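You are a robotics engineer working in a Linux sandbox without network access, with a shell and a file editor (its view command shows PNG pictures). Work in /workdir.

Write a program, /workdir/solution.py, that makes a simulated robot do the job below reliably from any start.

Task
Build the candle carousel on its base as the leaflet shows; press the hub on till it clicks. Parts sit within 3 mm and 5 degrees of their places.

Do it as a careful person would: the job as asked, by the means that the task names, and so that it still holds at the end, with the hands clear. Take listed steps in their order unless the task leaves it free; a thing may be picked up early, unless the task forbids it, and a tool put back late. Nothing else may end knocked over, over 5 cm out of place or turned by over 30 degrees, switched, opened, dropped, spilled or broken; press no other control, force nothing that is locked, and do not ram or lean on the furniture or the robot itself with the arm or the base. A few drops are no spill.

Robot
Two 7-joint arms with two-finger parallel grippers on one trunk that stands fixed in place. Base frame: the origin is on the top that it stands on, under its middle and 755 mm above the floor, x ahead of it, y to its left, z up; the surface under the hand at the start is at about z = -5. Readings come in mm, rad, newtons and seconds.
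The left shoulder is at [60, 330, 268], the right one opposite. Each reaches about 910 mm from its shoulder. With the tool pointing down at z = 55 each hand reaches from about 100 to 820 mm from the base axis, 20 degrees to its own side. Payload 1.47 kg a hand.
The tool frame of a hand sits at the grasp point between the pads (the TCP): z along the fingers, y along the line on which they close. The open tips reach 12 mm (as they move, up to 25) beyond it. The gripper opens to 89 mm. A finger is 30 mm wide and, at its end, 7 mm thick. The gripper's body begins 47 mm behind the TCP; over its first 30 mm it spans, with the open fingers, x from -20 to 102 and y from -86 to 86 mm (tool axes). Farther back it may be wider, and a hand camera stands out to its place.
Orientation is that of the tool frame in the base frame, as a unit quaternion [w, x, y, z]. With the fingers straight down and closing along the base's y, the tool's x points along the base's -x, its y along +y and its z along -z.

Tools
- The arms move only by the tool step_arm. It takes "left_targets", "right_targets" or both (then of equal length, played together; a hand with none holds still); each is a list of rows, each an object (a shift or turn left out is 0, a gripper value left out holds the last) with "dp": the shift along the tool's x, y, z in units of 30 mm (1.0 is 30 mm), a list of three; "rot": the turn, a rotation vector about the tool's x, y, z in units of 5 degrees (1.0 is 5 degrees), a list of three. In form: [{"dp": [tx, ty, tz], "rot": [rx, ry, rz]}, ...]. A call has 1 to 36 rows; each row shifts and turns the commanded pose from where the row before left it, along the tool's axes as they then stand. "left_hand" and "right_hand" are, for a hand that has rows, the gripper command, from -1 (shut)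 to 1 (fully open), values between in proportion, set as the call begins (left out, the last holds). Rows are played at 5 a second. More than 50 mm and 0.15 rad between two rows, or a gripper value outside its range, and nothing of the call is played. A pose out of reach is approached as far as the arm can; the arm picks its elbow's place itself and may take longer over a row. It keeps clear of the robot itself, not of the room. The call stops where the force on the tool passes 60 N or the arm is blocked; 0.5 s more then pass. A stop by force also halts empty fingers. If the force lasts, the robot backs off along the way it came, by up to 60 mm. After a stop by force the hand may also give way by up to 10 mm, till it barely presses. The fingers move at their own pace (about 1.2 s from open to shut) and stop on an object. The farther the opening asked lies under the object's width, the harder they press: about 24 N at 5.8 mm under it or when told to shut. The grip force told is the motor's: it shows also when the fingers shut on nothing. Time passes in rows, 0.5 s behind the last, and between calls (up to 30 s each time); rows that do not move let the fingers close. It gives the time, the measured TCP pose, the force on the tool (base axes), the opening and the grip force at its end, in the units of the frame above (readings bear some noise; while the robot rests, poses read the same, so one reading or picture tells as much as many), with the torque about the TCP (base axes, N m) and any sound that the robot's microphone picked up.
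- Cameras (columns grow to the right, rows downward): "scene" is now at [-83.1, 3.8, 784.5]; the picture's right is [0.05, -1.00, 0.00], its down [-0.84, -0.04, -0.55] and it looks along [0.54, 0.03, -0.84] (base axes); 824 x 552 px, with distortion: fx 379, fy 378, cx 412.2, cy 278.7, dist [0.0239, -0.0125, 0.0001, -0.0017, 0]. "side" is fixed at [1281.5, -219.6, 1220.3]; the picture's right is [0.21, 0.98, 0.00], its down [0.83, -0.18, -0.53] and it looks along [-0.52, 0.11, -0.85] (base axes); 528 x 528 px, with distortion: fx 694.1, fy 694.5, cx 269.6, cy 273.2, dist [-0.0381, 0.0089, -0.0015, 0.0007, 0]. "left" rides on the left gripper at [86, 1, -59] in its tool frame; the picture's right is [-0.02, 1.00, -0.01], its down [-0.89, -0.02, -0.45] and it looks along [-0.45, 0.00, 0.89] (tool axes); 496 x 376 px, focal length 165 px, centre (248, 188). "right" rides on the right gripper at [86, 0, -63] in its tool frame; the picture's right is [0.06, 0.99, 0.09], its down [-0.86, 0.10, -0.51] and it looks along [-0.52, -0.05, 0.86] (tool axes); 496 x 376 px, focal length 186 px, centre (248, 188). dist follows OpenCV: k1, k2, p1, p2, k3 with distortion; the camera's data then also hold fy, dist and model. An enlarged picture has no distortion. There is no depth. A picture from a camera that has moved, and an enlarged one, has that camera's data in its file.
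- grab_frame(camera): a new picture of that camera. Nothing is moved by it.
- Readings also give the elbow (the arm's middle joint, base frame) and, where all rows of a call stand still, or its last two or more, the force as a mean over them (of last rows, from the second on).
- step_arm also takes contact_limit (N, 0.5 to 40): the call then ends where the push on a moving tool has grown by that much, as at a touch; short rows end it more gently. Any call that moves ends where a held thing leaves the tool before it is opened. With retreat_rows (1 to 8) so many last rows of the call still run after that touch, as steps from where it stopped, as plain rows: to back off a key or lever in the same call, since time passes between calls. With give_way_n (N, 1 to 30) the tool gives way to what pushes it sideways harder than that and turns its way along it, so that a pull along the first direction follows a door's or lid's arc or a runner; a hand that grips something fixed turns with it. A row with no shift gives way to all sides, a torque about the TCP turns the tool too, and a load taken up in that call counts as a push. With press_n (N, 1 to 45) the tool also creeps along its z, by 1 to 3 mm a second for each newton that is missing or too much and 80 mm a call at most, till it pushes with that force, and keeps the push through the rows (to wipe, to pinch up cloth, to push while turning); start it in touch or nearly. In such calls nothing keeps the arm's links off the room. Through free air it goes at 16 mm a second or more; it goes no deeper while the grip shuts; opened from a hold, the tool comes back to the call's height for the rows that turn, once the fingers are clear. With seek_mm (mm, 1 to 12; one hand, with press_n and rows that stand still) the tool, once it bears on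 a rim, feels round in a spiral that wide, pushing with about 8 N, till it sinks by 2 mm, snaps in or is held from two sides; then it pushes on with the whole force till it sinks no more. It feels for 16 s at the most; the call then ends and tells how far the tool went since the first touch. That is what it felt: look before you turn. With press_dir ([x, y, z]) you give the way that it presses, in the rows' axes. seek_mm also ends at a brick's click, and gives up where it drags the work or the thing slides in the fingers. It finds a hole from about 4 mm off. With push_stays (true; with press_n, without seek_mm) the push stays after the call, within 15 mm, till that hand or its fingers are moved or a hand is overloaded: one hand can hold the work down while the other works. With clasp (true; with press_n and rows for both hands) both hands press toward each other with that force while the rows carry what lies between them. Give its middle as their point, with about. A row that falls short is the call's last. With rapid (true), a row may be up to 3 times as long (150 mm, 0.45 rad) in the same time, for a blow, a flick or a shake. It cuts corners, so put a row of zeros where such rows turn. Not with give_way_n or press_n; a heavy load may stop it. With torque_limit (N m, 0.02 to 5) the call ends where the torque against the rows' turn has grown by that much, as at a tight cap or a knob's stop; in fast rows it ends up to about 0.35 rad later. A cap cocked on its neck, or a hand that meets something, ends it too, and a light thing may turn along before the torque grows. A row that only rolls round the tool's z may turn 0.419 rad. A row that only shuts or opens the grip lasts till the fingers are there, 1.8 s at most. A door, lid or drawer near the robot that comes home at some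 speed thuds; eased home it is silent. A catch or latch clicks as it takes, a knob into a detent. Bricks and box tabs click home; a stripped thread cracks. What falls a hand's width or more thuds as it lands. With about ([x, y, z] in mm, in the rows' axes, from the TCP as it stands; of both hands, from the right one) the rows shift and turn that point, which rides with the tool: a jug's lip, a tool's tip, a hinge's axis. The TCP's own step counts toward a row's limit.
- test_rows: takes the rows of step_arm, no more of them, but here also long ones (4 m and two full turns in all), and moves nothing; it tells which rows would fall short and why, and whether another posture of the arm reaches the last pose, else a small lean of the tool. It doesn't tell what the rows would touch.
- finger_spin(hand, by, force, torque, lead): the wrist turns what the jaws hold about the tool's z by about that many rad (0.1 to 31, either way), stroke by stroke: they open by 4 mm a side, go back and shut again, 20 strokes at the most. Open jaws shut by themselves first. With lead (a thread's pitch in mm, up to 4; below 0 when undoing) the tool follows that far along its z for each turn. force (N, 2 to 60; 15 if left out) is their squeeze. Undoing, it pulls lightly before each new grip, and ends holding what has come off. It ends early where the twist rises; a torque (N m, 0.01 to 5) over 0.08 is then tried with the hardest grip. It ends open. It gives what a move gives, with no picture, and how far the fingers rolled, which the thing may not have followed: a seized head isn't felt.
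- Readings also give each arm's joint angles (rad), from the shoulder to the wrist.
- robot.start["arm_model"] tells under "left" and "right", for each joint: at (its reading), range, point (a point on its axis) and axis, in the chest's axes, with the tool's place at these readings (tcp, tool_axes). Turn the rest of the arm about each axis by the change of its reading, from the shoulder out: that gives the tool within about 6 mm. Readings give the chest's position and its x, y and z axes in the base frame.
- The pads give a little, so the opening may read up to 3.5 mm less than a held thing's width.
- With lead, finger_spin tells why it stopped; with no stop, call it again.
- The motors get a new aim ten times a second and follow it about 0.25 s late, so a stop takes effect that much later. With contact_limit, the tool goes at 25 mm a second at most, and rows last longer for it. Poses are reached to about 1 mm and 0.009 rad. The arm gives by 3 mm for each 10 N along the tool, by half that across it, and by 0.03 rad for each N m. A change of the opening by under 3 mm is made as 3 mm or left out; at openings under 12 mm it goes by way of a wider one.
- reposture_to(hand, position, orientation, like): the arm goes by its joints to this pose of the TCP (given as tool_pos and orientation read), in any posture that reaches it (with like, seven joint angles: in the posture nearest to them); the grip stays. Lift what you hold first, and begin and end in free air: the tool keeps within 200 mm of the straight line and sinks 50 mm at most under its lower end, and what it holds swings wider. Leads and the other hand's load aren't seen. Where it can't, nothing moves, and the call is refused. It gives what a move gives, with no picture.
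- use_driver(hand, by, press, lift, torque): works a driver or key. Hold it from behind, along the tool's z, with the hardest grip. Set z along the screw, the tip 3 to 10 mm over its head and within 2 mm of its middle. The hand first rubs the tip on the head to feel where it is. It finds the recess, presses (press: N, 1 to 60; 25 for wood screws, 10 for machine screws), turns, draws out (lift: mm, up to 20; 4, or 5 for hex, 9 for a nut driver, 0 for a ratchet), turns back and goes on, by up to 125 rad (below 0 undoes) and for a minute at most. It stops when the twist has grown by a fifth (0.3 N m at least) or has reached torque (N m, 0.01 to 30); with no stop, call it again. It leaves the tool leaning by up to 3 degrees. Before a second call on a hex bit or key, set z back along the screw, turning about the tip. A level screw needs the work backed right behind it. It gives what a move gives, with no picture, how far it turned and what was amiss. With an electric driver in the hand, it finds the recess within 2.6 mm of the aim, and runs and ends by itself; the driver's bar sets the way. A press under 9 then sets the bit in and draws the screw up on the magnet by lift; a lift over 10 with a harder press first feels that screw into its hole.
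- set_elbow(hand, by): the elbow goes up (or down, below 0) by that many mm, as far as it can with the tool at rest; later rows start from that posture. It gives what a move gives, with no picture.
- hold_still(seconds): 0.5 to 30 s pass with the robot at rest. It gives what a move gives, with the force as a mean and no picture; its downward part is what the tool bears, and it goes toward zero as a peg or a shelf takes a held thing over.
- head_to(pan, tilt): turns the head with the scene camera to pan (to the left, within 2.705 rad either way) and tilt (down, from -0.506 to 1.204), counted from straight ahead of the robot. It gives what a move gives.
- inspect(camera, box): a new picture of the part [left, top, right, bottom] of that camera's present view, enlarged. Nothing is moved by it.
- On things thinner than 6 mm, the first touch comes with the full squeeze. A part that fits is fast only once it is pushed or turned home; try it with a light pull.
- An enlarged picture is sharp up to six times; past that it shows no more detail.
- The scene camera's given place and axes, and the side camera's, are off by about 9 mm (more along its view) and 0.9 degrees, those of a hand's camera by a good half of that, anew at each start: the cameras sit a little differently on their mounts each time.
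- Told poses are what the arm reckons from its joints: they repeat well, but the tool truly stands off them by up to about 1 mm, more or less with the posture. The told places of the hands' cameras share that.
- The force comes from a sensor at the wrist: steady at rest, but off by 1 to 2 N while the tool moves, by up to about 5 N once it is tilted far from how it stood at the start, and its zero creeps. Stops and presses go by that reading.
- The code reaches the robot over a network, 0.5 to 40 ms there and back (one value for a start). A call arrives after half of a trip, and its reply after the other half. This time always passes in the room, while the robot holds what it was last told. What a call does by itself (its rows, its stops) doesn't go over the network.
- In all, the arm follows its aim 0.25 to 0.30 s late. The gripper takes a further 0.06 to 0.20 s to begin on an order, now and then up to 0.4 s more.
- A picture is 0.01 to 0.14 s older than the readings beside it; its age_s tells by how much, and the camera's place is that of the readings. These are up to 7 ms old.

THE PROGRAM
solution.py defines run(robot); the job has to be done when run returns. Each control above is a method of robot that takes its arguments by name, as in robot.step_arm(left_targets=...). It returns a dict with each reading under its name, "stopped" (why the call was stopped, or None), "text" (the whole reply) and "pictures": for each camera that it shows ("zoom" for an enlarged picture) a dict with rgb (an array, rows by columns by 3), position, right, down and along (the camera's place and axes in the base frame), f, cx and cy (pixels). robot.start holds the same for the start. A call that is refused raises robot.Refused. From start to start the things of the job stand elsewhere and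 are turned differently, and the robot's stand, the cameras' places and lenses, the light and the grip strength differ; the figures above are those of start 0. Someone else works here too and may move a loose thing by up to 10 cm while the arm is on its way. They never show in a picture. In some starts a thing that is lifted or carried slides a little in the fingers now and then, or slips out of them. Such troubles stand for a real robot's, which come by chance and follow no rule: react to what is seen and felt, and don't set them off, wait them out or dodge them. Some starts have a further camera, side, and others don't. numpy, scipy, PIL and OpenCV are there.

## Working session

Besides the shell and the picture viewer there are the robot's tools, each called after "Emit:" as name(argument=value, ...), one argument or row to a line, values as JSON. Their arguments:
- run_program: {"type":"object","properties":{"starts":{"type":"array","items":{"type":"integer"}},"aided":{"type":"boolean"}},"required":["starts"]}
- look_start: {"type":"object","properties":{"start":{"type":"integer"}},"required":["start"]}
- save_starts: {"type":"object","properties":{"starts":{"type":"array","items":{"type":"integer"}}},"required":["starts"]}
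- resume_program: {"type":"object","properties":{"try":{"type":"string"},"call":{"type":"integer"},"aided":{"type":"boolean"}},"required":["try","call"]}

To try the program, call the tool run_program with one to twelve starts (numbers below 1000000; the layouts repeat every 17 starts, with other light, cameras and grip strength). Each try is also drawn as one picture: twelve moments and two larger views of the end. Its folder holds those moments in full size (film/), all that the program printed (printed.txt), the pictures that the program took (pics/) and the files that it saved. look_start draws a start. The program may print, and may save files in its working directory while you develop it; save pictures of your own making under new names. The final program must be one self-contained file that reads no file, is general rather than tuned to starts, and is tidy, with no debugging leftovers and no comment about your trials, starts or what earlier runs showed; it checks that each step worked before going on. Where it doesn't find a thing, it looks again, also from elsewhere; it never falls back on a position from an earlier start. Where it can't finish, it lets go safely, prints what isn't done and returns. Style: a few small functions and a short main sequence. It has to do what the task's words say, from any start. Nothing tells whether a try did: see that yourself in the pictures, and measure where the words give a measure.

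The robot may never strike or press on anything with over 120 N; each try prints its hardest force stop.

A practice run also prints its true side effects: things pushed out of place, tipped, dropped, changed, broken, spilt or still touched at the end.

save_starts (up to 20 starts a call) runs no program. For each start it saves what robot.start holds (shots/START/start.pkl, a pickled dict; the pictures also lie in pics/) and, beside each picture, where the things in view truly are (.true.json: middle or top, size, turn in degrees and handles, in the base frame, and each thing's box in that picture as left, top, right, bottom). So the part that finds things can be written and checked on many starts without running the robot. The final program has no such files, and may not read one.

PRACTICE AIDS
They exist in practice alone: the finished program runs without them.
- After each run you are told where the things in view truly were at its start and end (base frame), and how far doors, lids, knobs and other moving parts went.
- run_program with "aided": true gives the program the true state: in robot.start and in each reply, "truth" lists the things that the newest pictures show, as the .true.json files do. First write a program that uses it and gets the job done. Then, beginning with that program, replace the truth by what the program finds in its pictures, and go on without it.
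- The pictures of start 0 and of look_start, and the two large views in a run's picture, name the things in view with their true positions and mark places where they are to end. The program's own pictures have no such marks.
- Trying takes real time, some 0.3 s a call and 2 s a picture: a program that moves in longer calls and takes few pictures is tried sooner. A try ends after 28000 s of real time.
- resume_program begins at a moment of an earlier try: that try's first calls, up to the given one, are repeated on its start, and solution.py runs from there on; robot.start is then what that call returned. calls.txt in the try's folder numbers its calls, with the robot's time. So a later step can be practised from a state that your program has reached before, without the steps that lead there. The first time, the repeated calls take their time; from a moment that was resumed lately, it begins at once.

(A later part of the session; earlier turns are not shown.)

```bash
cd /workdir/dev/src && cat g_*.py h_*.py
```

```text
# ---------------------------------------------------------------- finding things

TABLE = np.array([0.0, -900.0]), np.array([950.0, 650.0])
BORNE_OUT = 0.45


def picture(shop, camera, box):
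    zoom = shop.robot.inspect(camera=camera.name, box=box)['pictures']['zoom']
    return view_of(zoom, camera.mount, [arm.balls() for arm in shop.arms])


def hand_picture(shop, arm, point, radius):
    arm.rest()
    return picture(shop, arm.camera, arm.camera.box_round(arm.pose, point, radius))


def head_picture(shop, point, radius):
    return picture(shop, shop.head, shop.head.box_round(STILL, point, radius))


def head_tiles(shop):
    """Enlarged pictures from the head that cover the mat and the table round it."""
    park(shop, *shop.arms)
    mat, whole = shop.the('mat'), shop.head.whole
    border = mat.shape.corners + np.sign(mat.shape.corners) * (110, 170, 0)
    pixels = np.clip(whole.project(place_points(mat.pose, border)), 0, whole.size)
    low, high, size = pixels.min(0), pixels.max(0), whole.size // 3
    counts = np.ceil((high - low) / (size - 6)).astype(int)
    starts = [np.linspace(a, max(a, b), n).astype(int) for a, b, n in zip(low, high - size, counts)]
    return [picture(shop, shop.head, np.r_[corner, corner + size].tolist()) for corner in itertools.product(*starts)]


def look(shop, arm, thing, radius, reach=250, earlier=(), roll_weight=0.0, steep=(15, 35, 50)):
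    """A picture by the hand camera, from a side that shows the thing well and differs from the earlier ones."""
    sides = np.array([pose_of(thing.middle) @ turn('z', round_) @ turn('y', off) @ shift(z=reach) @ turn('x', 180)
                      for off in steep for round_ in range(0, 360, 30)])
    skin = place_points(thing.pose, thing.shape.skin)
    screens = [other for other in shop.besides(thing) if other.kind not in ('mat', 'holder')]
    costs = np.array([8 * np.any([other.hides(side[:3, 3], skin) for other in screens], 0).mean()
                      + sum(max(0, 55 - degrees_between(side[:3, 2], thing.middle - view.eye)) / 8 for view in earlier)
                      for side in sides])
    cameras = (sides[:, None] @ np.array([turn('z', roll) for roll in range(0, 360, 45)])).reshape(-1, 4, 4)
    tools = cameras @ inv(arm.camera.offset)
    joints, strains = postures(shop, arm, tools)
    costs = np.repeat(costs, 8) + strains + abs(joints - arm.joints) @ (0.5, 0.5, 0.3, 0.3, 0.3, 0.3, 0.25)
    for view in earlier:
        costs += roll_weight * np.maximum(0, 2 - norm(rotation_vector(inv(view.pose) @ cameras), axis=1))
    rows = np.flatnonzero(np.isfinite(costs))
    costs[rows] += 3 * crowding(shop.gaps(*arm.hand_at(tools[rows]), shop.things) - shop.wary, 18, 10)
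    best = costs.argmin()
    if not np.isfinite(costs[best]):
        raise Setback(f'the {arm.side} hand cannot get a look at the {thing.kind}')
    travel(shop, arm, joints[best], tools[best])
    return hand_picture(shop, arm, thing.middle, radius)


def find_mat(views, floor):
    above = from_above(views, floor, *TABLE, 3.0)
    mask = (likeness(above.level(1.5)[0], 'mat') > 0.8).astype(np.uint8)
    count, labels, sizes, _ = cv2.connectedComponentsWithStats(cv2.morphologyEx(mask, cv2.MORPH_OPEN, np.ones((3, 3))))
    if count < 2:
        raise Setback('the mat is not to be seen')
    points = floor_grid(floor, *TABLE, 3.0)[labels == 1 + sizes[1:, cv2.CC_STAT_AREA].argmax()]
    (x, y), (length, width), angle = cv2.minAreaRect(points[:, :2].astype(np.float32))
    if length < width:
        length, width, angle = width, length, angle + 90
    shape = Shape(('mat', box(-length / 2, length / 2, -width / 2, width / 2, -MAT_THICKNESS, 0)))
    return Thing('mat', shift(x, y, floor) @ turn('z', angle), shape)


def find_large(shop, kind, views, floor):
    """The base on the mat or the easel beside it, in the head's pictures."""
    mat, chart = shop.the('mat'), Chart(views, floor, *TABLE, slack=6.0)
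    candidates = [thing for thing in chart.search(kind, 60, near(mat.middle, 450))
                  if (mat.shape.gaps(mat.local(thing.pose[None, :3, 3]))[0] > 50) == (kind == 'easel')][:8]
    for thing in candidates:
        fit([thing], views, leeway((12, 12, 6), (0, 0, 12)), 12)
        thing.score = agreement(thing, views, reach=2)
    best = max(candidates, key=lambda thing: thing.score, default=None)
    return best if best and best.score > 0.3 else None


def spot_parts(shop, views, wanted, centre, reach, least):
    """Parts of the wanted kinds that pictures from one place show besides the known things."""
    low, high = centre[:2] - reach - 100, centre[:2] + reach + 100
    low, high = np.maximum(low, TABLE[0] - 50), np.minimum(high, TABLE[1] + 50)
    known = [thing for thing in shop.things if thing.kind != 'mat']
    chart = Chart(views, shop.floor, low, high, known)
    candidates = [thing for kind, count in wanted.items() if count > 0
                  for thing in chart.search(kind, 6 + 3 * count, near(centre, reach))]
    return pick_out(candidates, from_above(views, shop.floor, low, high, 0.75), known, least)


def take_stock(shop, views):
    """Notes the parts and holders that the head sees: first the plain ones, then those partly hidden."""
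    for least in 0.55, 0.45:
        wanted = {kind: count - sum(thing.kind == kind for thing in shop.things)
                  for kind, count in {**PARTS, 'holder': 10}.items()}
        for thing in spot_parts(shop, views, wanted, shop.the('mat').middle, 500, least):
            if wanted[thing.kind] > 0:
                wanted[thing.kind] -= 1
                shop.things.append(thing)


def is_new(shop, thing):
    return all(norm(other.middle - thing.middle) > 0.4 * thing.shape.radius + 6
               for other in shop.things if other.kind == thing.kind)


def locate(shop, guess, views):
    """The pose near the guess that the close views bear out best, and the holders round it."""
    candidates, holders = [guess.copy()], []
    for view in views:
        chart = Chart([view], shop.floor_at(guess.middle), guess.middle[:2] - 220, guess.middle[:2] + 220)
        candidates += chart.search(guess.kind, 5, near(guess.middle, 25))
        holders += chart.search('holder', 3, near(guess.middle, 60))
    for thing in candidates:
        settle(thing, views, shop.things, 9)
    candidates = [thing for thing in candidates if is_new(shop, thing)] or [guess.copy()]
    best = max(candidates, key=lambda thing: thing.score)
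    rolls = (0, 180, -25, 25) if best.kind == 'vane' else (0,)
    variants = [best.copy(best.pose @ shift(z=6) @ turn('x', roll) @ shift(z=-6)) for roll in rolls]
    return max(variants, key=lambda thing: settle(thing, views, shop.things, 4)), holders


def refit_neighbours(shop, part, views, holders):
    """Corrects the things near the part from the same close views."""
    for thing in [*shop.besides(part, shop.the('base'), shop.the('easel'), *shop.built), *holders]:
        if thing.kind == 'mat':
            fit([thing], views, leeway((6, 6, 0), 0), 8, shop.things)
        elif any(view.shows(thing.middle) for view in views):
            moved = thing.copy()
            if settle(moved, views, shop.besides(thing), 8) > BORNE_OUT:
                thing.pose = moved.pose
                if thing in holders and is_new(shop, thing):
                    shop.things.append(thing)


def study(shop, guess):
    """Looks closely at a supposed part from two sides; returns it with those views if it is there."""
    if guess not in shop.things:
        shop.things.append(guess)
    arm, views = shop.arms_by_distance(guess)[0], []
    for _ in range(2):
        views.append(look(shop, arm, guess, max(75, guess.shape.radius + 30), earlier=views))
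    shop.things.remove(guess)
    part, holders = locate(shop, guess, views)
    if part.score < BORNE_OUT or not is_new(shop, part):
        return None, views
    part.failures = guess.failures
    shop.things.append(part)
    refit_neighbours(shop, part, views, holders)
    return part, views


def sweep_points(shop):
    """Places all over the mat and the table round it."""
    mat = shop.the('mat')
    points = place_points(mat.pose, [(x, y, 0) for y in (0, -200, 200, -400, 400) for x in range(-500, 501, 250)])
    return [point for point in points if point[0] > 100 and min(norm(a.shoulder - point) for a in shop.arms) < 850]


def guesses(shop, kind):
    """Where a part of the kind may be: as known, as the head now sees it, and as the hands see it."""
    base = shop.the('base')
    yield from sorted(shop.loose(kind), key=lambda t: (t.failures, tilt_of(t.pose) > 8, distance(t.pose, base.pose)))
    yield from spot_parts(shop, head_tiles(shop), {kind: 2}, shop.the('mat').middle, 560, 0.3)[:3]
    for point in sweep_points(shop):
        spot_ = Thing('holder', pose_of(point))
        try:
            view = look(shop, shop.arms_by_distance(spot_)[0], spot_, 170, reach=380)
        except Setback:
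            continue
        yield from spot_parts(shop, [view], {kind: 1}, point, 170, 0.42)[:1]


def find_part(shop, kind):
    for guess in guesses(shop, kind):
        try:
            part, views = study(shop, guess)
        except Setback:
            shop.things = shop.besides(guess)
            continue
        if part:
            return part, views
    raise Hopeless(f'no loose {kind} is to be seen')


def calibrate(shop, arm, errors):
    """Finds how the hand camera truly sits, from several views of the base."""
    base, views = shop.the('base'), []
    for reach in 330, 260, 190, 260, 190, 330:
        try:
            views.append(look(shop, arm, base, 125, reach, views, roll_weight=1.5))
        except Setback:
            continue
        if len(views) == 2:
            fit([base], views, errors, 25)
    mount = STILL
    for reach in 14, 3:
        mount = mount @ fit([base], views, errors, reach, shop.things, mount_errors=leeway(5, 0.7))
    if not views or agreement(base, views, shop.things) < BORNE_OUT:
        raise Setback(f'the {arm.side} camera does not show the base where it should be')
    arm.camera.mount = arm.camera.mount @ mount


def aim_head(shop, things, view, errors, reach):
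    """Corrects the head camera so that the things, whose places are known, appear where they are."""
    mount = fit(things, [view], leeway(0, 0), reach, shop.things, mount_errors=errors)
    shop.head.mount = shop.head.mount @ mount
    return mount


def survey(shop):
    """Finds the mat, the base and the easel, sets the cameras right by the base and notes the parts."""
    for arm in shop.arms:
        arm.swing(PARKED)
    shop.robot.head_to(pan=-0.1, tilt=1.05)
    height, width, _ = shop.robot.start['pictures']['scene']['rgb'].shape
    shop.head = Camera('scene', shop.robot.inspect(camera='scene', box=[0, 0, width, height])['pictures']['zoom'])
    shop.things = [find_mat([shop.head.whole], shop.floor)]
    tiles = head_tiles(shop)
    base = find_large(shop, 'base', tiles, shop.floor)
    easel = find_large(shop, 'easel', [shop.head.whole, *tiles], shop.floor - MAT_THICKNESS)
    if not base or not easel:
        raise Setback('the base or the easel is not to be seen standing')
    shop.things += [base, easel]
    take_stock(shop, tiles)
    seen = base.pose
    for arm, errors in zip(shop.arms_by_distance(base), (leeway(15, (0, 0, 3)), leeway(0.7, (0, 0, 0.2)))):
        calibrate(shop, arm, errors)
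    shop.floor = base.pose[2, 3]
    park(shop, *shop.arms)
    view = head_picture(shop, place_points(seen, base.shape.middle), 130)
    shop.head.mount = inv(view.pose) @ pose_of((base.pose - seen)[:3, 3]) @ view.pose
    view.pose = view.pose @ shop.head.mount
    aim_head(shop, [base], view, leeway(12, 1), 8)
    for tile in tiles:
        tile.pose = tile.pose @ shop.head.mount
    easel.pose = shift(*(base.pose - seen)[:2, 3], shop.floor - MAT_THICKNESS - easel.pose[2, 3]) @ easel.pose
    fit([easel], tiles, leeway((12, 12, 0), (0, 0, 3)), 14)
    shop.things, shop.wary = [find_mat(tiles, shop.floor), base, easel], 0.0
    take_stock(shop, tiles)


# ---------------------------------------------------------------- choosing a grip

Grip = collections.namedtuple('Grip', 'pose point width early cost')
Plan = collections.namedtuple('Plan', 'cost arm grip tool')
PLAY, BACK, LIFT, HOVER, DROP = 9, 65, 60, 12, 4
# The opening to ask for where a full squeeze would crush the part.
GENTLE = {'tealight': 34.2}


def grip_at(point, width, rim, pitch=0, depth=5.0, low=0.0, spin=0, roll=0, cost=0.0):
    """The pads meet the part at a point that lies depth behind their tips and low beside their middle.

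    Where they reach below the rim of the seat, the part is let go that much early.
    """
    point = np.array(point if np.ndim(point) else (0, 0, point), float)
    pose = (pose_of(point) @ turn('z', spin) @ turn('y', 180) @ turn('x', roll) @ turn('y', pitch)
            @ shift(low * np.sign(pitch), 0, depth - finger_tip(width)))
    sunk = (depth - 3.5) * np.cos(np.radians(pitch)) + (12 - low) * np.sin(np.radians(abs(pitch))) + 3.5
    early = max(0.0, rim + 1.5 + sunk - point[2])
    return Grip(pose, point, width, early, cost + abs(pitch) / 25 + abs(wrap(roll, 90)) / 5 + early / 4)


def both_ways(*pitches):
    return sorted({way * pitch for pitch in pitches for way in (-1, 1)})


def figure_grips(height, width):
    return [grip_at(height, width, 11, pitch, 7 if abs(pitch) < 20 else 5, low, cost=0.3 + 0.2 * (pitch > 0))
            for pitch, low in ((0, 0), (15, 3), (30, 5), (45, 3), (55, 2), (65, 3), (72, 4)) for pitch in both_ways(pitch)]


GRIPS = {
    'turntable': [grip_at(81 if abs(pitch) < 60 else 72, 18, 12, pitch, 8, spin=spin)
                  for pitch in both_ways(0, 15, 30, 75) for spin in range(0, 360, 30)],
    'snowman': figure_grips(21.5, 27) + [grip_at(42, 21, 11, pitch, 6) for pitch in both_ways(0, 15, 30)]
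    + [grip_at(47, 21, 11, pitch, 5) for pitch in both_ways(45, 58, 70, 82)],
    'fir': figure_grips(23.5, 28) + [grip_at(39.5, 24, 11, pitch, 6, cost=1) for pitch in both_ways(0, 15, 30)],
    'tealight': [grip_at(17.5, 38, 12, pitch, 6 - abs(pitch) / 20, abs(pitch) / 8) for pitch in both_ways(0, 15, 30, 45)],
    'post': [grip_at(100, 16, 12, pitch, 10 if abs(pitch) < 50 else 4) for pitch in both_ways(0, 15, 30, 45, 70, 82)],
    'beam': [grip_at((x, 0, 6), 24, -99, pitch, 3.5 - abs(pitch) / 5, cost=abs(x) / 40)
             for x in (-40, 0, 40) for pitch in both_ways(0, 12, 25)],
    'hub': [grip_at(27, 17, -99, pitch, 9 - abs(pitch) / 5, spin=spin, cost=abs(pitch) / 25)
            for pitch in both_ways(0, 12, 25) for spin in (0, 20, 40)]
    + [grip_at(33, 17, -99, 0, 3.5, spin=spin, cost=3) for spin in (0, 20, 40)],
    'vane': [grip_at((20 - abs(pitch) / 15, 0, 6), 12, -99, pitch, depth, spin=spin, roll=roll,
                     cost=spin / 150 + (4 - depth) / 2)
             for spin in (0, 180) for pitch in both_ways(0, 15, 30) for roll in both_ways(0, 10, 20)
             for depth in (4, 2, 0) if depth or pitch]
    + [grip_at((23, 0, 6), 12, -99, 0, 3, spin=spin, roll=roll) for spin in (0, 180) for roll in (-90, 90, 180)],
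}


def symmetries(kind):
    """The turns that leave a part as it is."""
    turns = [turn('z', angle) for angle in range(0, 360, PERIODS.get(kind, 360) or 15)]
    if kind in ('post', 'beam'):
        middle = pose_of(SHAPES[kind].middle)
        turns += [middle @ turn('x', 180) @ inv(middle) @ way for way in turns]
    return np.array(turns)


def handling(shop, arm, tools, gap, rise, things):
    """The cost of each tool pose, entered along its axis and left upwards or the reverse.

    Also gives the joint angles at the two ends of that way.
    """
    back, above = tools @ shift(z=-BACK), shift(z=rise) @ tools
    cost = np.where(tools[:, 2, 2] < -0.1, 1 + tools[:, 2, 2], np.inf)
    for stop in tools, tools @ shift(z=-15), tools @ shift(z=-35), back, shift(z=rise / 2) @ tools, above:
        rows = np.flatnonzero(np.isfinite(cost))
        cost[rows] += crowding(shop.gaps(*arm.hand_at(stop[rows], gap), things), 0.3, 3) / 2
    rows, ends = np.flatnonzero(np.isfinite(cost)), np.zeros((2, len(tools), 7))
    joints, strains = postures(shop, arm, tools[rows])
    cost[rows] += strains
    for end, stop in zip(ends, (back, above)):
        end[rows], reached = arm.solve(stop[rows], joints)
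        cost[rows] += strain(shop, arm, end[rows], reached) / 2
    return cost, *ends


def grip_costs(shop, arm, part, poses, grips, rise, raised=0.0):
    """For each pose of the part and each grip: the least cost of having the hand there, and the hand's pose."""
    tools = np.array(poses)[:, None, None] @ symmetries(part.kind) @ np.array([grip.pose for grip in grips])[:, None]
    tools[..., 2, 3] += np.reshape(raised, (-1, 1))
    cost, widths = np.zeros(tools.shape[:3]), np.array([grip.width for grip in grips])
    for width in set(widths):
        some = tools[:, widths == width]
        cost[:, widths == width] = handling(shop, arm, some.reshape(-1, 4, 4), width + PLAY, rise,
                                            shop.besides(part))[0].reshape(some.shape[:3])
    return cost.min(2), np.take_along_axis(tools, cost.argmin(2)[..., None, None, None], 2)[:, :, 0]


def ways_to_take(shop, arm, part):
    """A plan for each grip with which the arm can take the part as it lies."""
    grips = GRIPS[part.kind]
    costs, tools = grip_costs(shop, arm, part, [part.pose], grips, LIFT)
    return [Plan(cost + grip.cost + arm.parked, arm, grip, tool)
            for cost, grip, tool in zip(costs[0], grips, tools[0]) if np.isfinite(cost)]


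def seating_costs(shop, arm, part, grips):
    """For each grip, the least cost of putting the part into a free seat."""
    parent, seats = free_seats(shop, part.kind)
    return grip_costs(shop, arm, part, [parent.pose @ seat for seat in seats], grips, ENTRIES[part.kind] + HOVER,
                      [grip.early for grip in grips])[0].min(0)


def cheapest(plans):
    return min(plans, key=lambda plan: plan.cost, default=Plan(np.inf, None, None, None))


def plan_direct(shop, part, takes):
    """The best of the ways to take the part for going straight to a seat."""
    return cheapest(plan._replace(cost=plan.cost + cost) for arm, plans in takes.items() if plans
                    for plan, cost in zip(plans, seating_costs(shop, arm, part, [plan.grip for plan in plans])))


def plan_with_turn(shop, part, takes):
    """The same with the rotor turned first, and by how much."""
    angle, plans = rotor_angle(shop), {}
    for by in 40, -40, 80, -80, 120, -120, 160, -160:
        set_rotor(shop, angle + by)
        plans[by] = plan_direct(shop, part, takes)
    set_rotor(shop, angle)
    by = min(plans, key=lambda key: plans[key].cost + abs(key) / 100)
    return plans[by], by


def free_spots(shop, part, count):
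    """Places on the mat with room for the part, well apart."""
    mat = shop.the('mat')
    length, width, _ = mat.shape.corners.max(0) - max(40, 0.8 * part.shape.radius)
    local = np.array([(x, y, 0) for x in np.arange(-length, length, 20) for y in np.linspace(-width, width, 9)])
    points = place_points(mat.pose, local)
    column = points[:, None] + [(0, 0, 10), (0, 0, 40), (0, 0, 100)]
    room = shop.gaps(column, np.full(3, part.shape.radius + 10), shop.besides(part, mat))[:, 1:].min(1)
    costs = norm(points - shop.the('base').middle, axis=1) / 25 + abs(local[:, 1]) / 10 - np.minimum(room, 20)
    spots = []
    for point in points[[row for row in costs.argsort() if room[row] > -0.5 * part.shape.radius]]:
        if len(spots) < count and all(norm(point - other) > 120 for other in spots):
            spots.append(point)
    return spots


def lying_places(shop, part, rests):
    """Poses in which the part could be left on the mat, with what each costs."""
    places, costs = [], []
    for point, (rank, rest) in itertools.product(free_spots(shop, part, 3), enumerate(rests)):
        for yaw in range(0, 360 if rest[0] else PERIODS.get(part.kind, 360) or 1, 40):
            places.append(pose_of(point) @ turn('z', yaw) @ resting(part.kind, *rest))
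            costs.append(2.0 * rank)
    skins = place_points(np.reshape(places, (-1, 4, 4)), part.shape.skin)
    costs = costs + crowding(shop.gaps(skins, np.zeros(skins.shape[1]), shop.besides(part, shop.the('mat')))[:, 1:], 4, 8)
    return np.reshape(places, (-1, 4, 4))[np.isfinite(costs)], costs[np.isfinite(costs)]


def find_blocker(shop, part):
    """The loose part, if any, whose going would best let the fingers at this one."""
    everything, costs = shop.things, {}
    for other in shop.besides(part, *shop.built):
        if other.kind in PARTS and norm(other.middle - part.middle) < part.shape.radius + other.shape.radius + 60:
            shop.things = shop.besides(other)
            costs[other] = 4 * other.failures + cheapest(plan for arm in shop.arms for plan in ways_to_take(shop, arm, part)).cost
            shop.things = everything
    return min((other for other in costs if np.isfinite(costs[other])), key=costs.get, default=None)


def plan_detour(shop, part, takes):
    """The best way to lay the part down elsewhere or otherwise, so that it can then be seated; and that place."""
    places, extra = lying_places(shop, part, RESTS[part.kind][:2])
    onward, options = np.full(len(places), np.inf), []
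    for arm in shop.arms if len(places) else ():
        seatings = seating_costs(shop, arm, part, GRIPS[part.kind]) + [grip.cost for grip in GRIPS[part.kind]]
        rows = [row for row in seatings.argsort()[:24] if np.isfinite(seatings[row])]
        if rows:
            costs = grip_costs(shop, arm, part, places, [GRIPS[part.kind][row] for row in rows], LIFT)[0]
            onward = np.minimum(onward, (costs + seatings[rows]).min(1))
    good = [row for row in (onward + extra).argsort()[:24] if np.isfinite(onward[row])]
    for arm, plans in takes.items():
        plans = sorted(plans, key=lambda plan: plan.cost)[:24]
        if plans and good:
            costs = grip_costs(shop, arm, part, places[good], [plan.grip for plan in plans], LIFT, DROP)[0]
            costs += (onward + extra)[good, None] + [plan.cost for plan in plans]
            place, plan = np.unravel_index(costs.argmin(), costs.shape)
            options.append((plans[plan]._replace(cost=costs.min()), places[good[place]]))
    return min(options, key=lambda option: option[0].cost, default=(cheapest([]), None))
```

```bash
cd /workdir/dev/src && cat i_*.py; cat ../debug.py
```

```text
# ---------------------------------------------------------------- watching the carousel

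def arrange(shop):
    """Puts the built parts where their seats now are."""
    for part in shop.built:
        part.pose = part.parent.pose @ part.seat


def free_seats(shop, kind):
    """What takes the kind, and its seats that are still empty."""
    _, parent, seats = next(step for step in LEAFLET if step[0] == kind)
    parent = shop.the(parent)
    taken = [part.seat for part in shop.built if part.kind == kind]
    seats = [seat for seat in seats if all(distance(seat, other) > 5 for other in taken)]
    return parent, [seat @ turn('z', angle) for seat in seats for angle in ((0, 180) if kind == 'turntable' else (0,))]


def set_rotor(shop, angle):
    turntable = shop.the('turntable')
    turntable.seat = pose_of(turntable.seat[:3, 3]) @ turn('z', angle)
    arrange(shop)


def rotor_angle(shop):
    return heading(shop.the('turntable').seat[:, 0])


def rotor_marks(shop):
    """What shows how the rotor is turned."""
    return [Thing(part.kind, part.pose, part.shape.holes) if part.kind in ('turntable', 'hub') else part
            for part in shop.built if part.kind in ROTOR]


def follow_rotor(shop, views, span):
    def support(angle):
        set_rotor(shop, angle)
        return sum(Match(mark, view, 2.5, shop.things).support() for mark in rotor_marks(shop) for view in views)

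    before = rotor_angle(shop)
    set_rotor(shop, before + max(range(-span, span + 1, 6), key=lambda by: support(before + by) - abs(by) / 10))
    marks = rotor_marks(shop)
    fit(marks, views, leeway(0.2, (0.1, 0.1, 3)), 3, shop.things, marks[0].pose)
    set_rotor(shop, heading((inv(shop.the('base').pose) @ marks[0].pose)[:, 0]))


def follow_carousel(shop, views, head=None, span=24):
    """Brings the place of the base and the turn of the rotor up to date."""
    base = shop.the('base')
    base.pose = shift(z=shop.floor - base.pose[2, 3]) @ base.pose
    arrange(shop)
    steady = [base, *(part for part in shop.built if part.kind not in ('snowman', 'fir', 'vane'))]
    fit(steady, views, leeway((3, 3, 0.4), (0, 0, 2)), 5, shop.things, base.pose)
    arrange(shop)
    if max(agreement(thing, views, shop.things) for thing in steady if thing.kind in ('base', 'beam', 'hub')) < 0.35:
        raise Astray('the carousel is not where it was')
    if head:
        aim_head(shop, steady, head, leeway(1.5, 0.2), 4)
    if shop.built:
        follow_rotor(shop, [*views, head] if head else views, span)


def refind_carousel(shop):
    """Searches for the base again, after it has not been where it was."""
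    base, tiles = shop.the('base'), head_tiles(shop)
    found = find_large(shop, 'base', tiles, shop.floor)
    if not found:
        raise Setback('the base is not to be seen')
    angle = heading(base.pose[:, 0])
    base.pose = shift(*found.pose[:2, 3], shop.floor) @ turn('z', angle + wrap(heading(found.pose[:, 0]) - angle, 180))
    arrange(shop)
    follow_carousel(shop, tiles, span=180)


def misfit(part, pose):
    """How far a part is from a pose, as a share of what is allowed."""
    nearest = min((pose @ way for way in symmetries(part.kind)), key=lambda way: norm(rotation_vector(inv(way) @ part.pose)))
    round_ = PERIODS.get(part.kind) == 0 or part.kind in ('turntable', 'hub')
    degrees = (degrees_between(nearest[:3, 2], part.pose[:3, 2]) if round_
               else np.degrees(norm(rotation_vector(inv(nearest) @ part.pose))))
    return max(norm(part.middle - part.copy(nearest).middle) / (4 if part.kind == 'vane' else 2.5), degrees / 4.5)


def count_as_built(shop, part, parent, seat):
    angle = heading((inv(parent.pose @ seat) @ part.pose)[:, 0]) if part.kind in ('turntable', 'hub') else 0
    part.parent, part.seat = parent, seat @ turn('z', angle) @ turn('y', VANE_SAG if part.kind == 'vane' else 0)
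    shop.built.append(part)
    arrange(shop)


def accept_if_seated(shop, part):
    """Counts a part that was found as built if it sits in one of its seats."""
    parent, seats = free_seats(shop, part.kind)
    seat = min(seats, key=lambda one: misfit(part, parent.pose @ one))
    if misfit(part, parent.pose @ seat) < 1:
        count_as_built(shop, part, parent, seat)
    return part in shop.built


def look_round(shop, thing, count, radius, reach):
    """Pictures of the carousel or a part of it from several sides, some from low down."""
    views = []
    for _ in range(count):
        views.append(look(shop, shop.arms_by_distance(thing)[0], thing, radius, reach, views, steep=(30, 50, 68)))
    return views


def confirm(shop, part, views):
    """Whether these or better views show a built part in its seat; if not, it counts as loose again."""
    for closer in False, True:
        if closer:
            views = look_round(shop, part, 2, part.shape.radius + 45, 260)
            follow_carousel(shop, views)
        seen = part.copy()
        fit([seen], views, leeway(2, (3, 3, 5)), 4, shop.besides(part))
        if agreement(seen, views, shop.besides(part)) > 0.3 and misfit(seen, part.pose) < 1:
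            if part.kind in ('turntable', 'hub'):
                part.seat = part.seat @ turn('z', heading((inv(part.pose) @ seen.pose)[:, 0]))
            arrange(shop)
            return True
    shop.built.remove(part)
    return False


def check_work(shop):
    """Looks the carousel over from all round; whether every built part is still in its seat."""
    whole = Thing('carousel', shop.the('base').pose, Shape(('wood', lathe((80, 30), (80, 170)))))
    views = look_round(shop, whole, 3, 130, 330)
    follow_carousel(shop, views)
    bearing = [part.parent for part in shop.built]
    return all([confirm(shop, part, views) for part in list(shop.built) if part not in bearing])


# ---------------------------------------------------------------- handling a part

def holds(arm, part, grip):
    return arm.gap > max(grip.width - 6, GENTLE.get(part.kind, 0) + 1.5)


def take_hold(shop, part, plan, views=()):
    """Closes the fingers on the part, after a last look from just above it."""
    arm, gap, relative = plan.arm, plan.grip.width + PLAY, inv(part.pose) @ plan.tool
    _, back, _ = handling(shop, arm, plan.tool[None], gap, LIFT, shop.besides(part))
    arm.set_gap(gap)
    travel(shop, arm, back[0], plan.tool @ shift(z=-BACK))
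    view = hand_picture(shop, arm, part.middle, part.shape.radius + 25)
    if part in shop.built:
        follow_carousel(shop, [view])
    else:
        fit([part], [*views, view], leeway(2, 1), 3, shop.things)
    if agreement(part, [view], shop.things) < 0.35:
        raise Setback(f'the {part.kind} is no longer where it was')
    tool = part.pose @ relative
    if arm.glide(tool @ shift(z=-12), contact_limit=8) or arm.glide(tool, 2.5, contact_limit=6):
        if distance(arm.pose, tool) > 2:
            arm.glide(tool @ shift(z=-BACK))
            raise Setback(f'the fingers met something on the way to the {part.kind}')
    arm.set_gap(GENTLE.get(part.kind, 0))
    if not holds(arm, part, plan.grip) or arm.gap > plan.grip.width + 4:
        let_go(arm, gap)
        raise Setback(f'the fingers did not get the {part.kind}')


def let_go(arm, gap):
    arm.load = None
    arm.set_gap(gap)
    arm.glide(arm.pose @ shift(z=-12), 4)
    arm.glide(arm.pose @ shift(z=12 - BACK), contact_limit=15)


def check_load(shop, arm):
    if arm.load and not holds(arm, arm.load, arm.grip):
        part, arm.load = arm.load, None
        shop.things.remove(part)
        arm.glide(arm.pose @ shift(z=-30), contact_limit=8)
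        raise Fallen(f'the {part.kind} has slipped out of the fingers')


def pick_up(shop, part, plan, views):
    arm = plan.arm
    take_hold(shop, part, plan, views)
    arm.load, arm.grip, arm.hold = part, plan.grip, inv(part.pose) @ arm.pose
    arm.hold = arm.hold @ shift(y=(inv(arm.hold) @ np.r_[plan.grip.point, 1])[1])
    start = arm.pose
    if not arm.glide(shift(z=18) @ start, 4, contact_limit=15):
        arm.glide(shift(z=LIFT) @ start, 14)
    check_load(shop, arm)


def find_in_hand(shop, arm, views):
    """Measures how the part sits in the fingers; it may have swung or slid there."""
    part, tries = arm.load, []
    frame = pose_of(place_points(part.pose, arm.grip.point), arm.pose[:3, :3])
    for slide, errors, reach in ((0, leeway((0.8, 0.3, 1.2), (1, 5, 2)), 4), (0, leeway((5, 0.5, 6), (6, 15, 4)), 12),
                                 (12, leeway((5, 0.5, 6), (6, 15, 4)), 12)):
        moved = part.copy(shift(z=-slide) @ part.pose)
        fit([moved], views, errors, reach, shop.besides(part), frame)
        tries.append((agreement(moved, views, shop.besides(part), 0.4) + 0.04 * (not tries), moved.pose))
    score, part.pose = max(tries, key=lambda item: item[0])
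    arm.hold = inv(part.pose) @ arm.pose
    return score


def carry_over(shop, arm, targets, rise, raised, extra=0.0):
    """Takes the held part to above the best of the targets; returns the pose that it is to get there."""
    part, grip = arm.load, arm.grip._replace(pose=arm.hold)
    costs, tools = grip_costs(shop, arm, part, targets, [grip], rise, raised)
    if not np.isfinite(costs.min()):
        raise Setback(f'the {part.kind} cannot be put there as it is held')
    tool = tools[(costs[:, 0] + extra).argmin(), 0]
    _, _, above = handling(shop, arm, tool[None], grip.width + PLAY, rise, shop.besides(part))
    travel(shop, arm, above[0], shift(z=rise) @ tool)
    check_load(shop, arm)
    return shift(z=-raised) @ tool @ inv(arm.hold)


def lay_down(shop, arm, places=None):
    """Leaves the held part on the mat, in one of the places given or wherever it can."""
    places, extra = lying_places(shop, arm.load, RESTS[arm.load.kind]) if places is None else (places, 0.0)
    if not len(places):
        raise Setback(f'there is no room to put the {arm.load.kind} down')
    place = carry_over(shop, arm, places, LIFT, DROP, extra)
    find_in_hand(shop, arm, [hand_picture(shop, arm, arm.load.middle, arm.load.shape.radius + 25)])
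    if not arm.glide(shift(z=8) @ place @ arm.hold, 8, contact_limit=6):
        arm.glide(shift(z=-6) @ place @ arm.hold, 1.3, contact_limit=4)
    let_go(arm, arm.grip.width + PLAY)


def lower_into(shop, arm, seat, nudges):
    """Lowers the held part into its seat, feeling round it where it meets the rim."""
    entry, goal = ENTRIES[arm.load.kind], seat @ arm.hold
    for nudge in nudges:
        mouth = shift(*nudge, entry + 2.5) @ goal
        arm.glide(mouth, 4, contact_limit=8)
        arm.glide(mouth)
        for limit in 4, 8:
            arm.glide(shift(z=goal[2, 3] - 3 - arm.pose[2, 3]) @ arm.pose, 1.3, contact_limit=limit)
            check_load(shop, arm)
            if (arm.pose - goal)[2, 3] < arm.grip.early + 2.5:
                return True
        arm.glide(shift(z=mouth[2, 3] - arm.pose[2, 3]) @ arm.pose, 4)
    return False


def press_home(arm):
    """Presses the hub straight down, harder and harder, till it clicks."""
    for force in 15, 25, 33, 40, 45:
        if arm.clicked:
            break
        arm.step([{}] * 6, press_n=force, press_dir=(-arm.pose[2, :3]).tolist())
    if not arm.clicked:
        arm.glide(shift(z=ENTRIES['hub'] + HOVER) @ arm.pose, 4)
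        raise Setback('the hub has not clicked')


def insert(shop, arm):
    """Puts the held part into a free seat, and checks that it sits there."""
    part, arm.clicked = arm.load, False
    parent, seats = free_seats(shop, part.kind)
    rise, radius = ENTRIES[part.kind] + HOVER, max(70, part.shape.radius + 25)
    seat = inv(parent.pose) @ carry_over(shop, arm, [parent.pose @ seat for seat in seats], rise, arm.grip.early + 1.5)
    for ring in 0, 0.9, 1.6:
        point = (part.middle + (parent.pose @ seat)[:3, 3]) / 2
        own, head = hand_picture(shop, arm, point, radius), head_picture(shop, point, radius + 20)
        check_load(shop, arm)
        follow_carousel(shop, [own], head)
        find_in_hand(shop, arm, [own, head])
        nudges = [(0, 0)] + [turn('z', angle)[:2, 0] * ring for angle in range(0, 360, 60) if ring]
        if lower_into(shop, arm, parent.pose @ seat, nudges):
            break
        arm.glide(shift(z=HOVER) @ arm.pose)
    else:
        raise Setback(f'the {part.kind} does not go in')
    if part.kind == 'hub':
        press_home(arm)
    let_go(arm, arm.grip.width + PLAY)
    count_as_built(shop, part, parent, min(seats, key=lambda one: distance(one, seat) + norm(one - seat)))
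    views = [hand_picture(shop, arm, part.middle, radius), head_picture(shop, part.middle, radius + 20)]
    follow_carousel(shop, views[:1], views[1])
    if not confirm(shop, part, views):
        raise Setback(f'the {part.kind} does not seem to sit right')


def turn_rotor(shop, by):
    """Turns the rotor by its spindle or, once that is on, by the hub."""
    handle = [part for part in shop.built if part.kind in ('turntable', 'hub')][-1]
    grips, plans = [grip for grip in GRIPS[handle.kind] if grip.pose[2, 2] < -0.999], []
    for arm, grip in itertools.product(shop.arms, grips):
        tools = handle.pose @ symmetries(handle.kind) @ grip.pose
        costs, joints, _ = handling(shop, arm, tools, grip.width + PLAY, LIFT, shop.besides(handle))
        ends = joints[:, 6] - np.radians(by) * (arm.axes[6] @ arm.tool[:3, 2])
        plans += [Plan(cost + grip.cost + arm.parked + abs(end) / 3, arm, grip, tool)
                  for cost, end, tool in zip(costs, ends, tools) if abs(end) < 2.8 and np.isfinite(cost)]
    plan, angle = cheapest(plans), rotor_angle(shop) + by
    if not plan.arm:
        raise Setback('no hand can turn the rotor')
    take_hold(shop, handle, plan)
    plan.arm.glide(plan.arm.pose @ turn('z', rotor_angle(shop) - angle), contact_limit=12)
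    set_rotor(shop, angle)
    let_go(plan.arm, plan.grip.width + PLAY)
    follow_carousel(shop, [hand_picture(shop, plan.arm, handle.middle, 110)])


# ---------------------------------------------------------------- the job

def set_aside(shop, blocker):
    """Moves a loose part that is in the way to a free place."""
    blocker.failures += 1
    part, views = study(shop, blocker)
    if part:
        plan = cheapest(plan for arm in shop.arms for plan in ways_to_take(shop, arm, part))
        if not plan.arm:
            raise Setback(f'no grip suits the {part.kind} that is in the way')
        pick_up(shop, part, plan, views)
        lay_down(shop, plan.arm)


def fit_part(shop, kind):
    """Finds a loose part of the kind and builds it in, or lays it ready for that."""
    part, views = find_part(shop, kind)
    if accept_if_seated(shop, part):
        return
    part.failures += 1
    takes = {arm: ways_to_take(shop, arm, part) for arm in shop.arms}
    plan, by, place = plan_direct(shop, part, takes), 0, None
    if plan.cost > 16 and kind in ROTOR and kind != 'turntable':
        turned, angle = plan_with_turn(shop, part, takes)
        plan, by = (turned._replace(cost=turned.cost + 4), angle) if turned.cost + 4 < plan.cost else (plan, 0)
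    if plan.cost > 20:
        detour, stop = plan_detour(shop, part, takes)
        plan, by, place = (detour, 0, stop) if detour.cost + 4 < plan.cost else (plan, by, None)
    if not any(takes.values()) and (blocker := find_blocker(shop, part)):
        return set_aside(shop, blocker)
    if not np.isfinite(plan.cost):
        raise Setback(f'no grip suits the {kind} as it lies')
    if by:
        turn_rotor(shop, by)
    pick_up(shop, part, plan, views)
    if place is not None:
        part.failures = -1
        lay_down(shop, plan.arm, [place])
        return
    try:
        insert(shop, plan.arm)
    except Astray:
        refind_carousel(shop)
        insert(shop, plan.arm)


def missing(shop):
    return [kind for kind, count in PARTS.items() for _ in range(count - sum(p.kind == kind for p in shop.built))]


def free_hands(shop):
    """Puts down what a hand still holds."""
    for arm in shop.arms:
        if arm.load:
            lay_down(shop, arm)


def next_move(shop):
    """Does the next thing that the carousel needs; whether it is finished."""
    free_hands(shop)
    if missing(shop):
        fit_part(shop, missing(shop)[0])
    elif abs(wrap(rotor_angle(shop), 180)) > 3:
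        turn_rotor(shop, -wrap(rotor_angle(shop), 180))
    else:
        return check_work(shop)
    return False


def build(shop):
    tries, remedy = collections.Counter(), None
    while tries[len(shop.built)] < 8:
        tries[len(shop.built)] += 1
        try:
            if remedy:
                remedy(shop)
                remedy = None
            if next_move(shop):
                return
        except Setback as setback:
            print(f'Setback: {setback}.')
            remedy = {Astray: refind_carousel, Fallen: check_work}.get(type(setback))
    raise Hopeless('too many setbacks')


def withdraw(shop):
    """Leaves the hands empty and clear of the work."""
    for step in free_hands, free_hands, lambda _: park(shop, *shop.arms):
        try:
            step(shop)
        except Setback as setback:
            print(f'Setback: {setback}.')


def run(robot):
    shop = Shop(robot)
    try:
        survey(shop)
        build(shop)
        print('The carousel is built.')
    except (Setback, Hopeless) as reason:
        print(f'Stopped: {reason}. Not built in: {", ".join(missing(shop)) or "nothing"}.')
    withdraw(shop)


# ======== DEV ONLY ========
import pickle as _pk, time as _tm, traceback as _tb, sys as _sys, os as _os
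np.set_printoptions(precision=2, suppress=True, linewidth=200)
_LOG, _T0, _N, _STATE = [], _tm.time(), [0], {}
def _say(*a): print(f'[{_N[0]}]', *a, flush=True)
def _keep(x):
    if not _os.environ.get('REPLAY'):
        with open(f'log{_N[0] // 100:02d}.pk', 'ab') as f: _pk.dump(x, f)
class _Spy:
    def __init__(s, r): s._r = r; s.start = r.start; s.Refused = r.Refused
    def __getattr__(s, n):
        def call(**k):
            try: rep = getattr(s._r, n)(**k)
            except s.Refused as e:
                _keep((n, k, e.args)); _say('REFUSED', n, str(e)[:200]); raise
            _N[0] += 1
            small = dict(rep); small['pictures'] = {c: dict(p, rgb=cv2.imencode('.png', p['rgb'])[1]) for c, p in (rep.get('pictures') or {}).items()}
            _keep((n, k, small))
            if 't' in rep: _STATE['last'] = rep
            extra = [l for l in rep.get('text', '').split('\n') if l.startswith(('heard', 'stopped')) and 'as much as was asked' not in l]
            if extra: _say('   !', n, ' | '.join(extra)[:260])
            return rep
        return call
def _draw(view, things, others):
    im = view.rgb[:, :, ::-1].copy()
    for t in things:
        if (t.middle - view.eye) @ view.pose[:3, 2] < 5: continue
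        m = Match(t, view, 0.8, others)
        if not len(m.points): continue
        for u, v in zip(view.project(m.points), m.pull(np.zeros(len(m.points)))[1]):
            x, y = u.round().astype(int); im[y:y + 1, x:x + 1] = (255, 255, 0) if v > .4 else (255, 0, 255)
    return cv2.resize(im, (int(im.shape[1] * 376 / im.shape[0]), 376), interpolation=cv2.INTER_AREA)
def _pic(name, views, things, others):
    if _os.environ.get('NOPIC'): return
    cv2.imwrite(f'd{_N[0]:04d}_{name}.jpg', np.hstack([_draw(v, things, others) for v in views]), [1, 93])
def _desc(t):
    e = Rotation.from_matrix(t.pose[:3, :3]).as_euler('ZYX', degrees=True)
    return f'{t.kind} {t.middle.round(1)} ypr{e.round(1)} s{t.score:.2f}'
def _tw(p): return f'{p[:3,3].round(2)} {np.degrees(rotation_vector(p)).round(2)}'
def _after(name):
    def deco(g):
        f = globals()[name]
        def w(*a, **k):
            t = _tm.process_time(); r = f(*a, **k); _STATE['dt'] = _tm.process_time() - t; g(r, *a, **k); return r
        globals()[name] = w
    return deco
@_after('calibrate')
def _(r, shop, arm, *a): _say('calibrated', arm.side, _tw(arm.camera.mount), _desc(shop.the('base')))
@_after('take_stock')
def _(r, shop, views):
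    _say('head', _tw(shop.head.mount), 'tiles', len(views), 'stock', ' '.join(f'{t.kind[:4]}{t.score:.2f}' for t in shop.things[3:]))
    v = from_above(views, shop.floor, *TABLE, 1.0); im = v.rgb[:, :, ::-1].copy()
    for t in shop.things:
        for u in v.project(Match(t, v, 1, shop.things).points): cv2.circle(im, u.round().astype(int).tolist(), 1, (255, 0, 255), -1)
    cv2.imwrite(f'd{_N[0]:04d}_stock.jpg', np.rot90(im))
@_after('study')
def _(r, shop, guess):
    _say('study', _desc(guess), '->', _desc(r[0]) if r[0] else None, f"{_STATE['dt']:.1f}s"); _pic('study_' + guess.kind, r[1], shop.things + ([] if r[0] else [guess]), shop.things)
@_after('plan_direct')
def _(r, shop, part, *a):
    if _STATE.get('pn') == _N[0]: return
    _STATE['pn'] = _N[0]
    if not r.arm: return _say('plan none', {k.side: len(v) for k, v in a[0].items()})
    e = Rotation.from_matrix((turn('y', 180) @ r.grip.pose)[:3, :3]).as_euler('ZXY', degrees=True)
    _say(f'plan {r.cost:.1f} {r.arm.side} at{r.grip.point} spin/roll/pitch{e.round()} early{r.grip.early:.1f} lean{180 - tilt_of(r.tool):.0f}', f"{_STATE['dt']:.1f}s")
@_after('take_hold')
def _(r, shop, part, plan, *a): _say('held', _desc(part), 'gap', plan.arm.gap, 'off', (plan.arm.pose - plan.tool)[:3, 3].round(1), 'q', plan.arm.joints)
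_fc = follow_carousel
def follow_carousel(shop, views, *a, **k):
    b = shop.the('base').pose; an = rotor_angle(shop) if shop.built else 0
    try: _fc(shop, views, *a, **k)
    except Astray: _pic('astray', views[:3], [shop.the('base'), *shop.built], shop.things); raise
    d = inv(b) @ shop.the('base').pose; dp = (shop.the("base").pose - b)[:3, 3]; da = rotor_angle(shop) - an if shop.built else 0
    if norm(dp) > 1.5 or abs(heading(d[:, 0])) > 1 or abs(da) > 2: _say(f'  carousel moved {dp.round(2)} {heading(d[:, 0]):.2f}', f'rotor {an:.1f}->{an + da:.1f}')
_fh = find_in_hand
def find_in_hand(shop, arm, views):
    b = inv(arm.hold); r = _fh(shop, arm, views); c = inv(arm.hold)
    _say(f'  in hand s{r:.2f}', [round(float(agreement(arm.load, [v], shop.things)), 2) for v in views], 'contact moved', (place_points(c, arm.grip.point) - place_points(b, arm.grip.point)).round(2), 'rot', np.degrees(rotation_vector(c @ inv(b))).round(1), 'lean', round(180 - tilt_of(arm.pose)), 'q', arm.joints)
    _pic('hover_' + arm.load.kind, views, [arm.load, shop.the('base'), *shop.built], shop.things); return r
_li = lower_into
def lower_into(shop, arm, seat, nudges):
    g = arm.glide; goal = seat @ arm.hold
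    def glide(t, pace=20.0, **k):
        s = g(t, pace, **k)
        if pace < 2: _say('    down', k['contact_limit'], 'stop' if s else 'free', (arm.pose - goal)[:3, 3].round(2), 'F', np.array(_STATE['last'][arm.side + '_force']))
        return s
    arm.glide = glide
    try: return _li(shop, arm, seat, nudges)
    finally: del arm.glide
_mf = misfit
def misfit(part, pose):
    m = _mf(part, pose)
    if .6 < m < 5: _say(f'  misfit {part.kind} {m:.2f}', (part.middle - part.copy(pose).middle).round(1), f'tilt {tilt_of(part.pose):.1f}')
    return m
_cf = confirm
def confirm(shop, part, views):
    r = _cf(shop, part, views)
    if not r or len(views) == 2: _say('confirm', part.kind, r, [round(float(agreement(part, [v], shop.things)), 2) for v in views]); _pic('confirm_' + part.kind, views, [part], shop.things)
    return r
@_after('plan_detour')
def _(r, shop, part, *a): _say('detour', round(r[0].cost, 1), r[0].arm and r[0].arm.side, r[1] is not None and _desc(part.copy(r[1])), f"{_STATE['dt']:.1f}s")
@_after('find_blocker')
def _(r, shop, part): _say('blocker', r and _desc(r))
@_after('turn_rotor')
def _(r, shop, by): _say('turned rotor', round(by), '->', round(rotor_angle(shop), 1))
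_print = print
def print(*a, **k):
    if str(a[0]).startswith('Setback'): _STATE['sb'] = _STATE.get('sb', 0) + 1
    _STATE['out'] = _STATE.get('out') or open(_os.devnull if _os.environ.get('REPLAY') else 'trace.txt', 'w'); _STATE['out'].write(' '.join(map(str, a)) + '\n'); _STATE['out'].flush()
    if _os.environ.get('REPLAY') or not str(a[0]).startswith('[') or 'END' in str(a[1]) or 'Traceback' in str(a[1]): _print(*a, **k)
_run = run
def run(robot):
    spy = _Spy(robot); _keep(dict(robot.start))
    try: _run(spy)
    except Exception: _say(_tb.format_exc()[-1500:])
    finally:
        _say(f'END setbacks {_STATE.get("sb", 0)} real {_tm.time() - _T0:.0f}s cpu {_tm.process_time():.0f}s sim {_STATE["last"]["t"]}')
```

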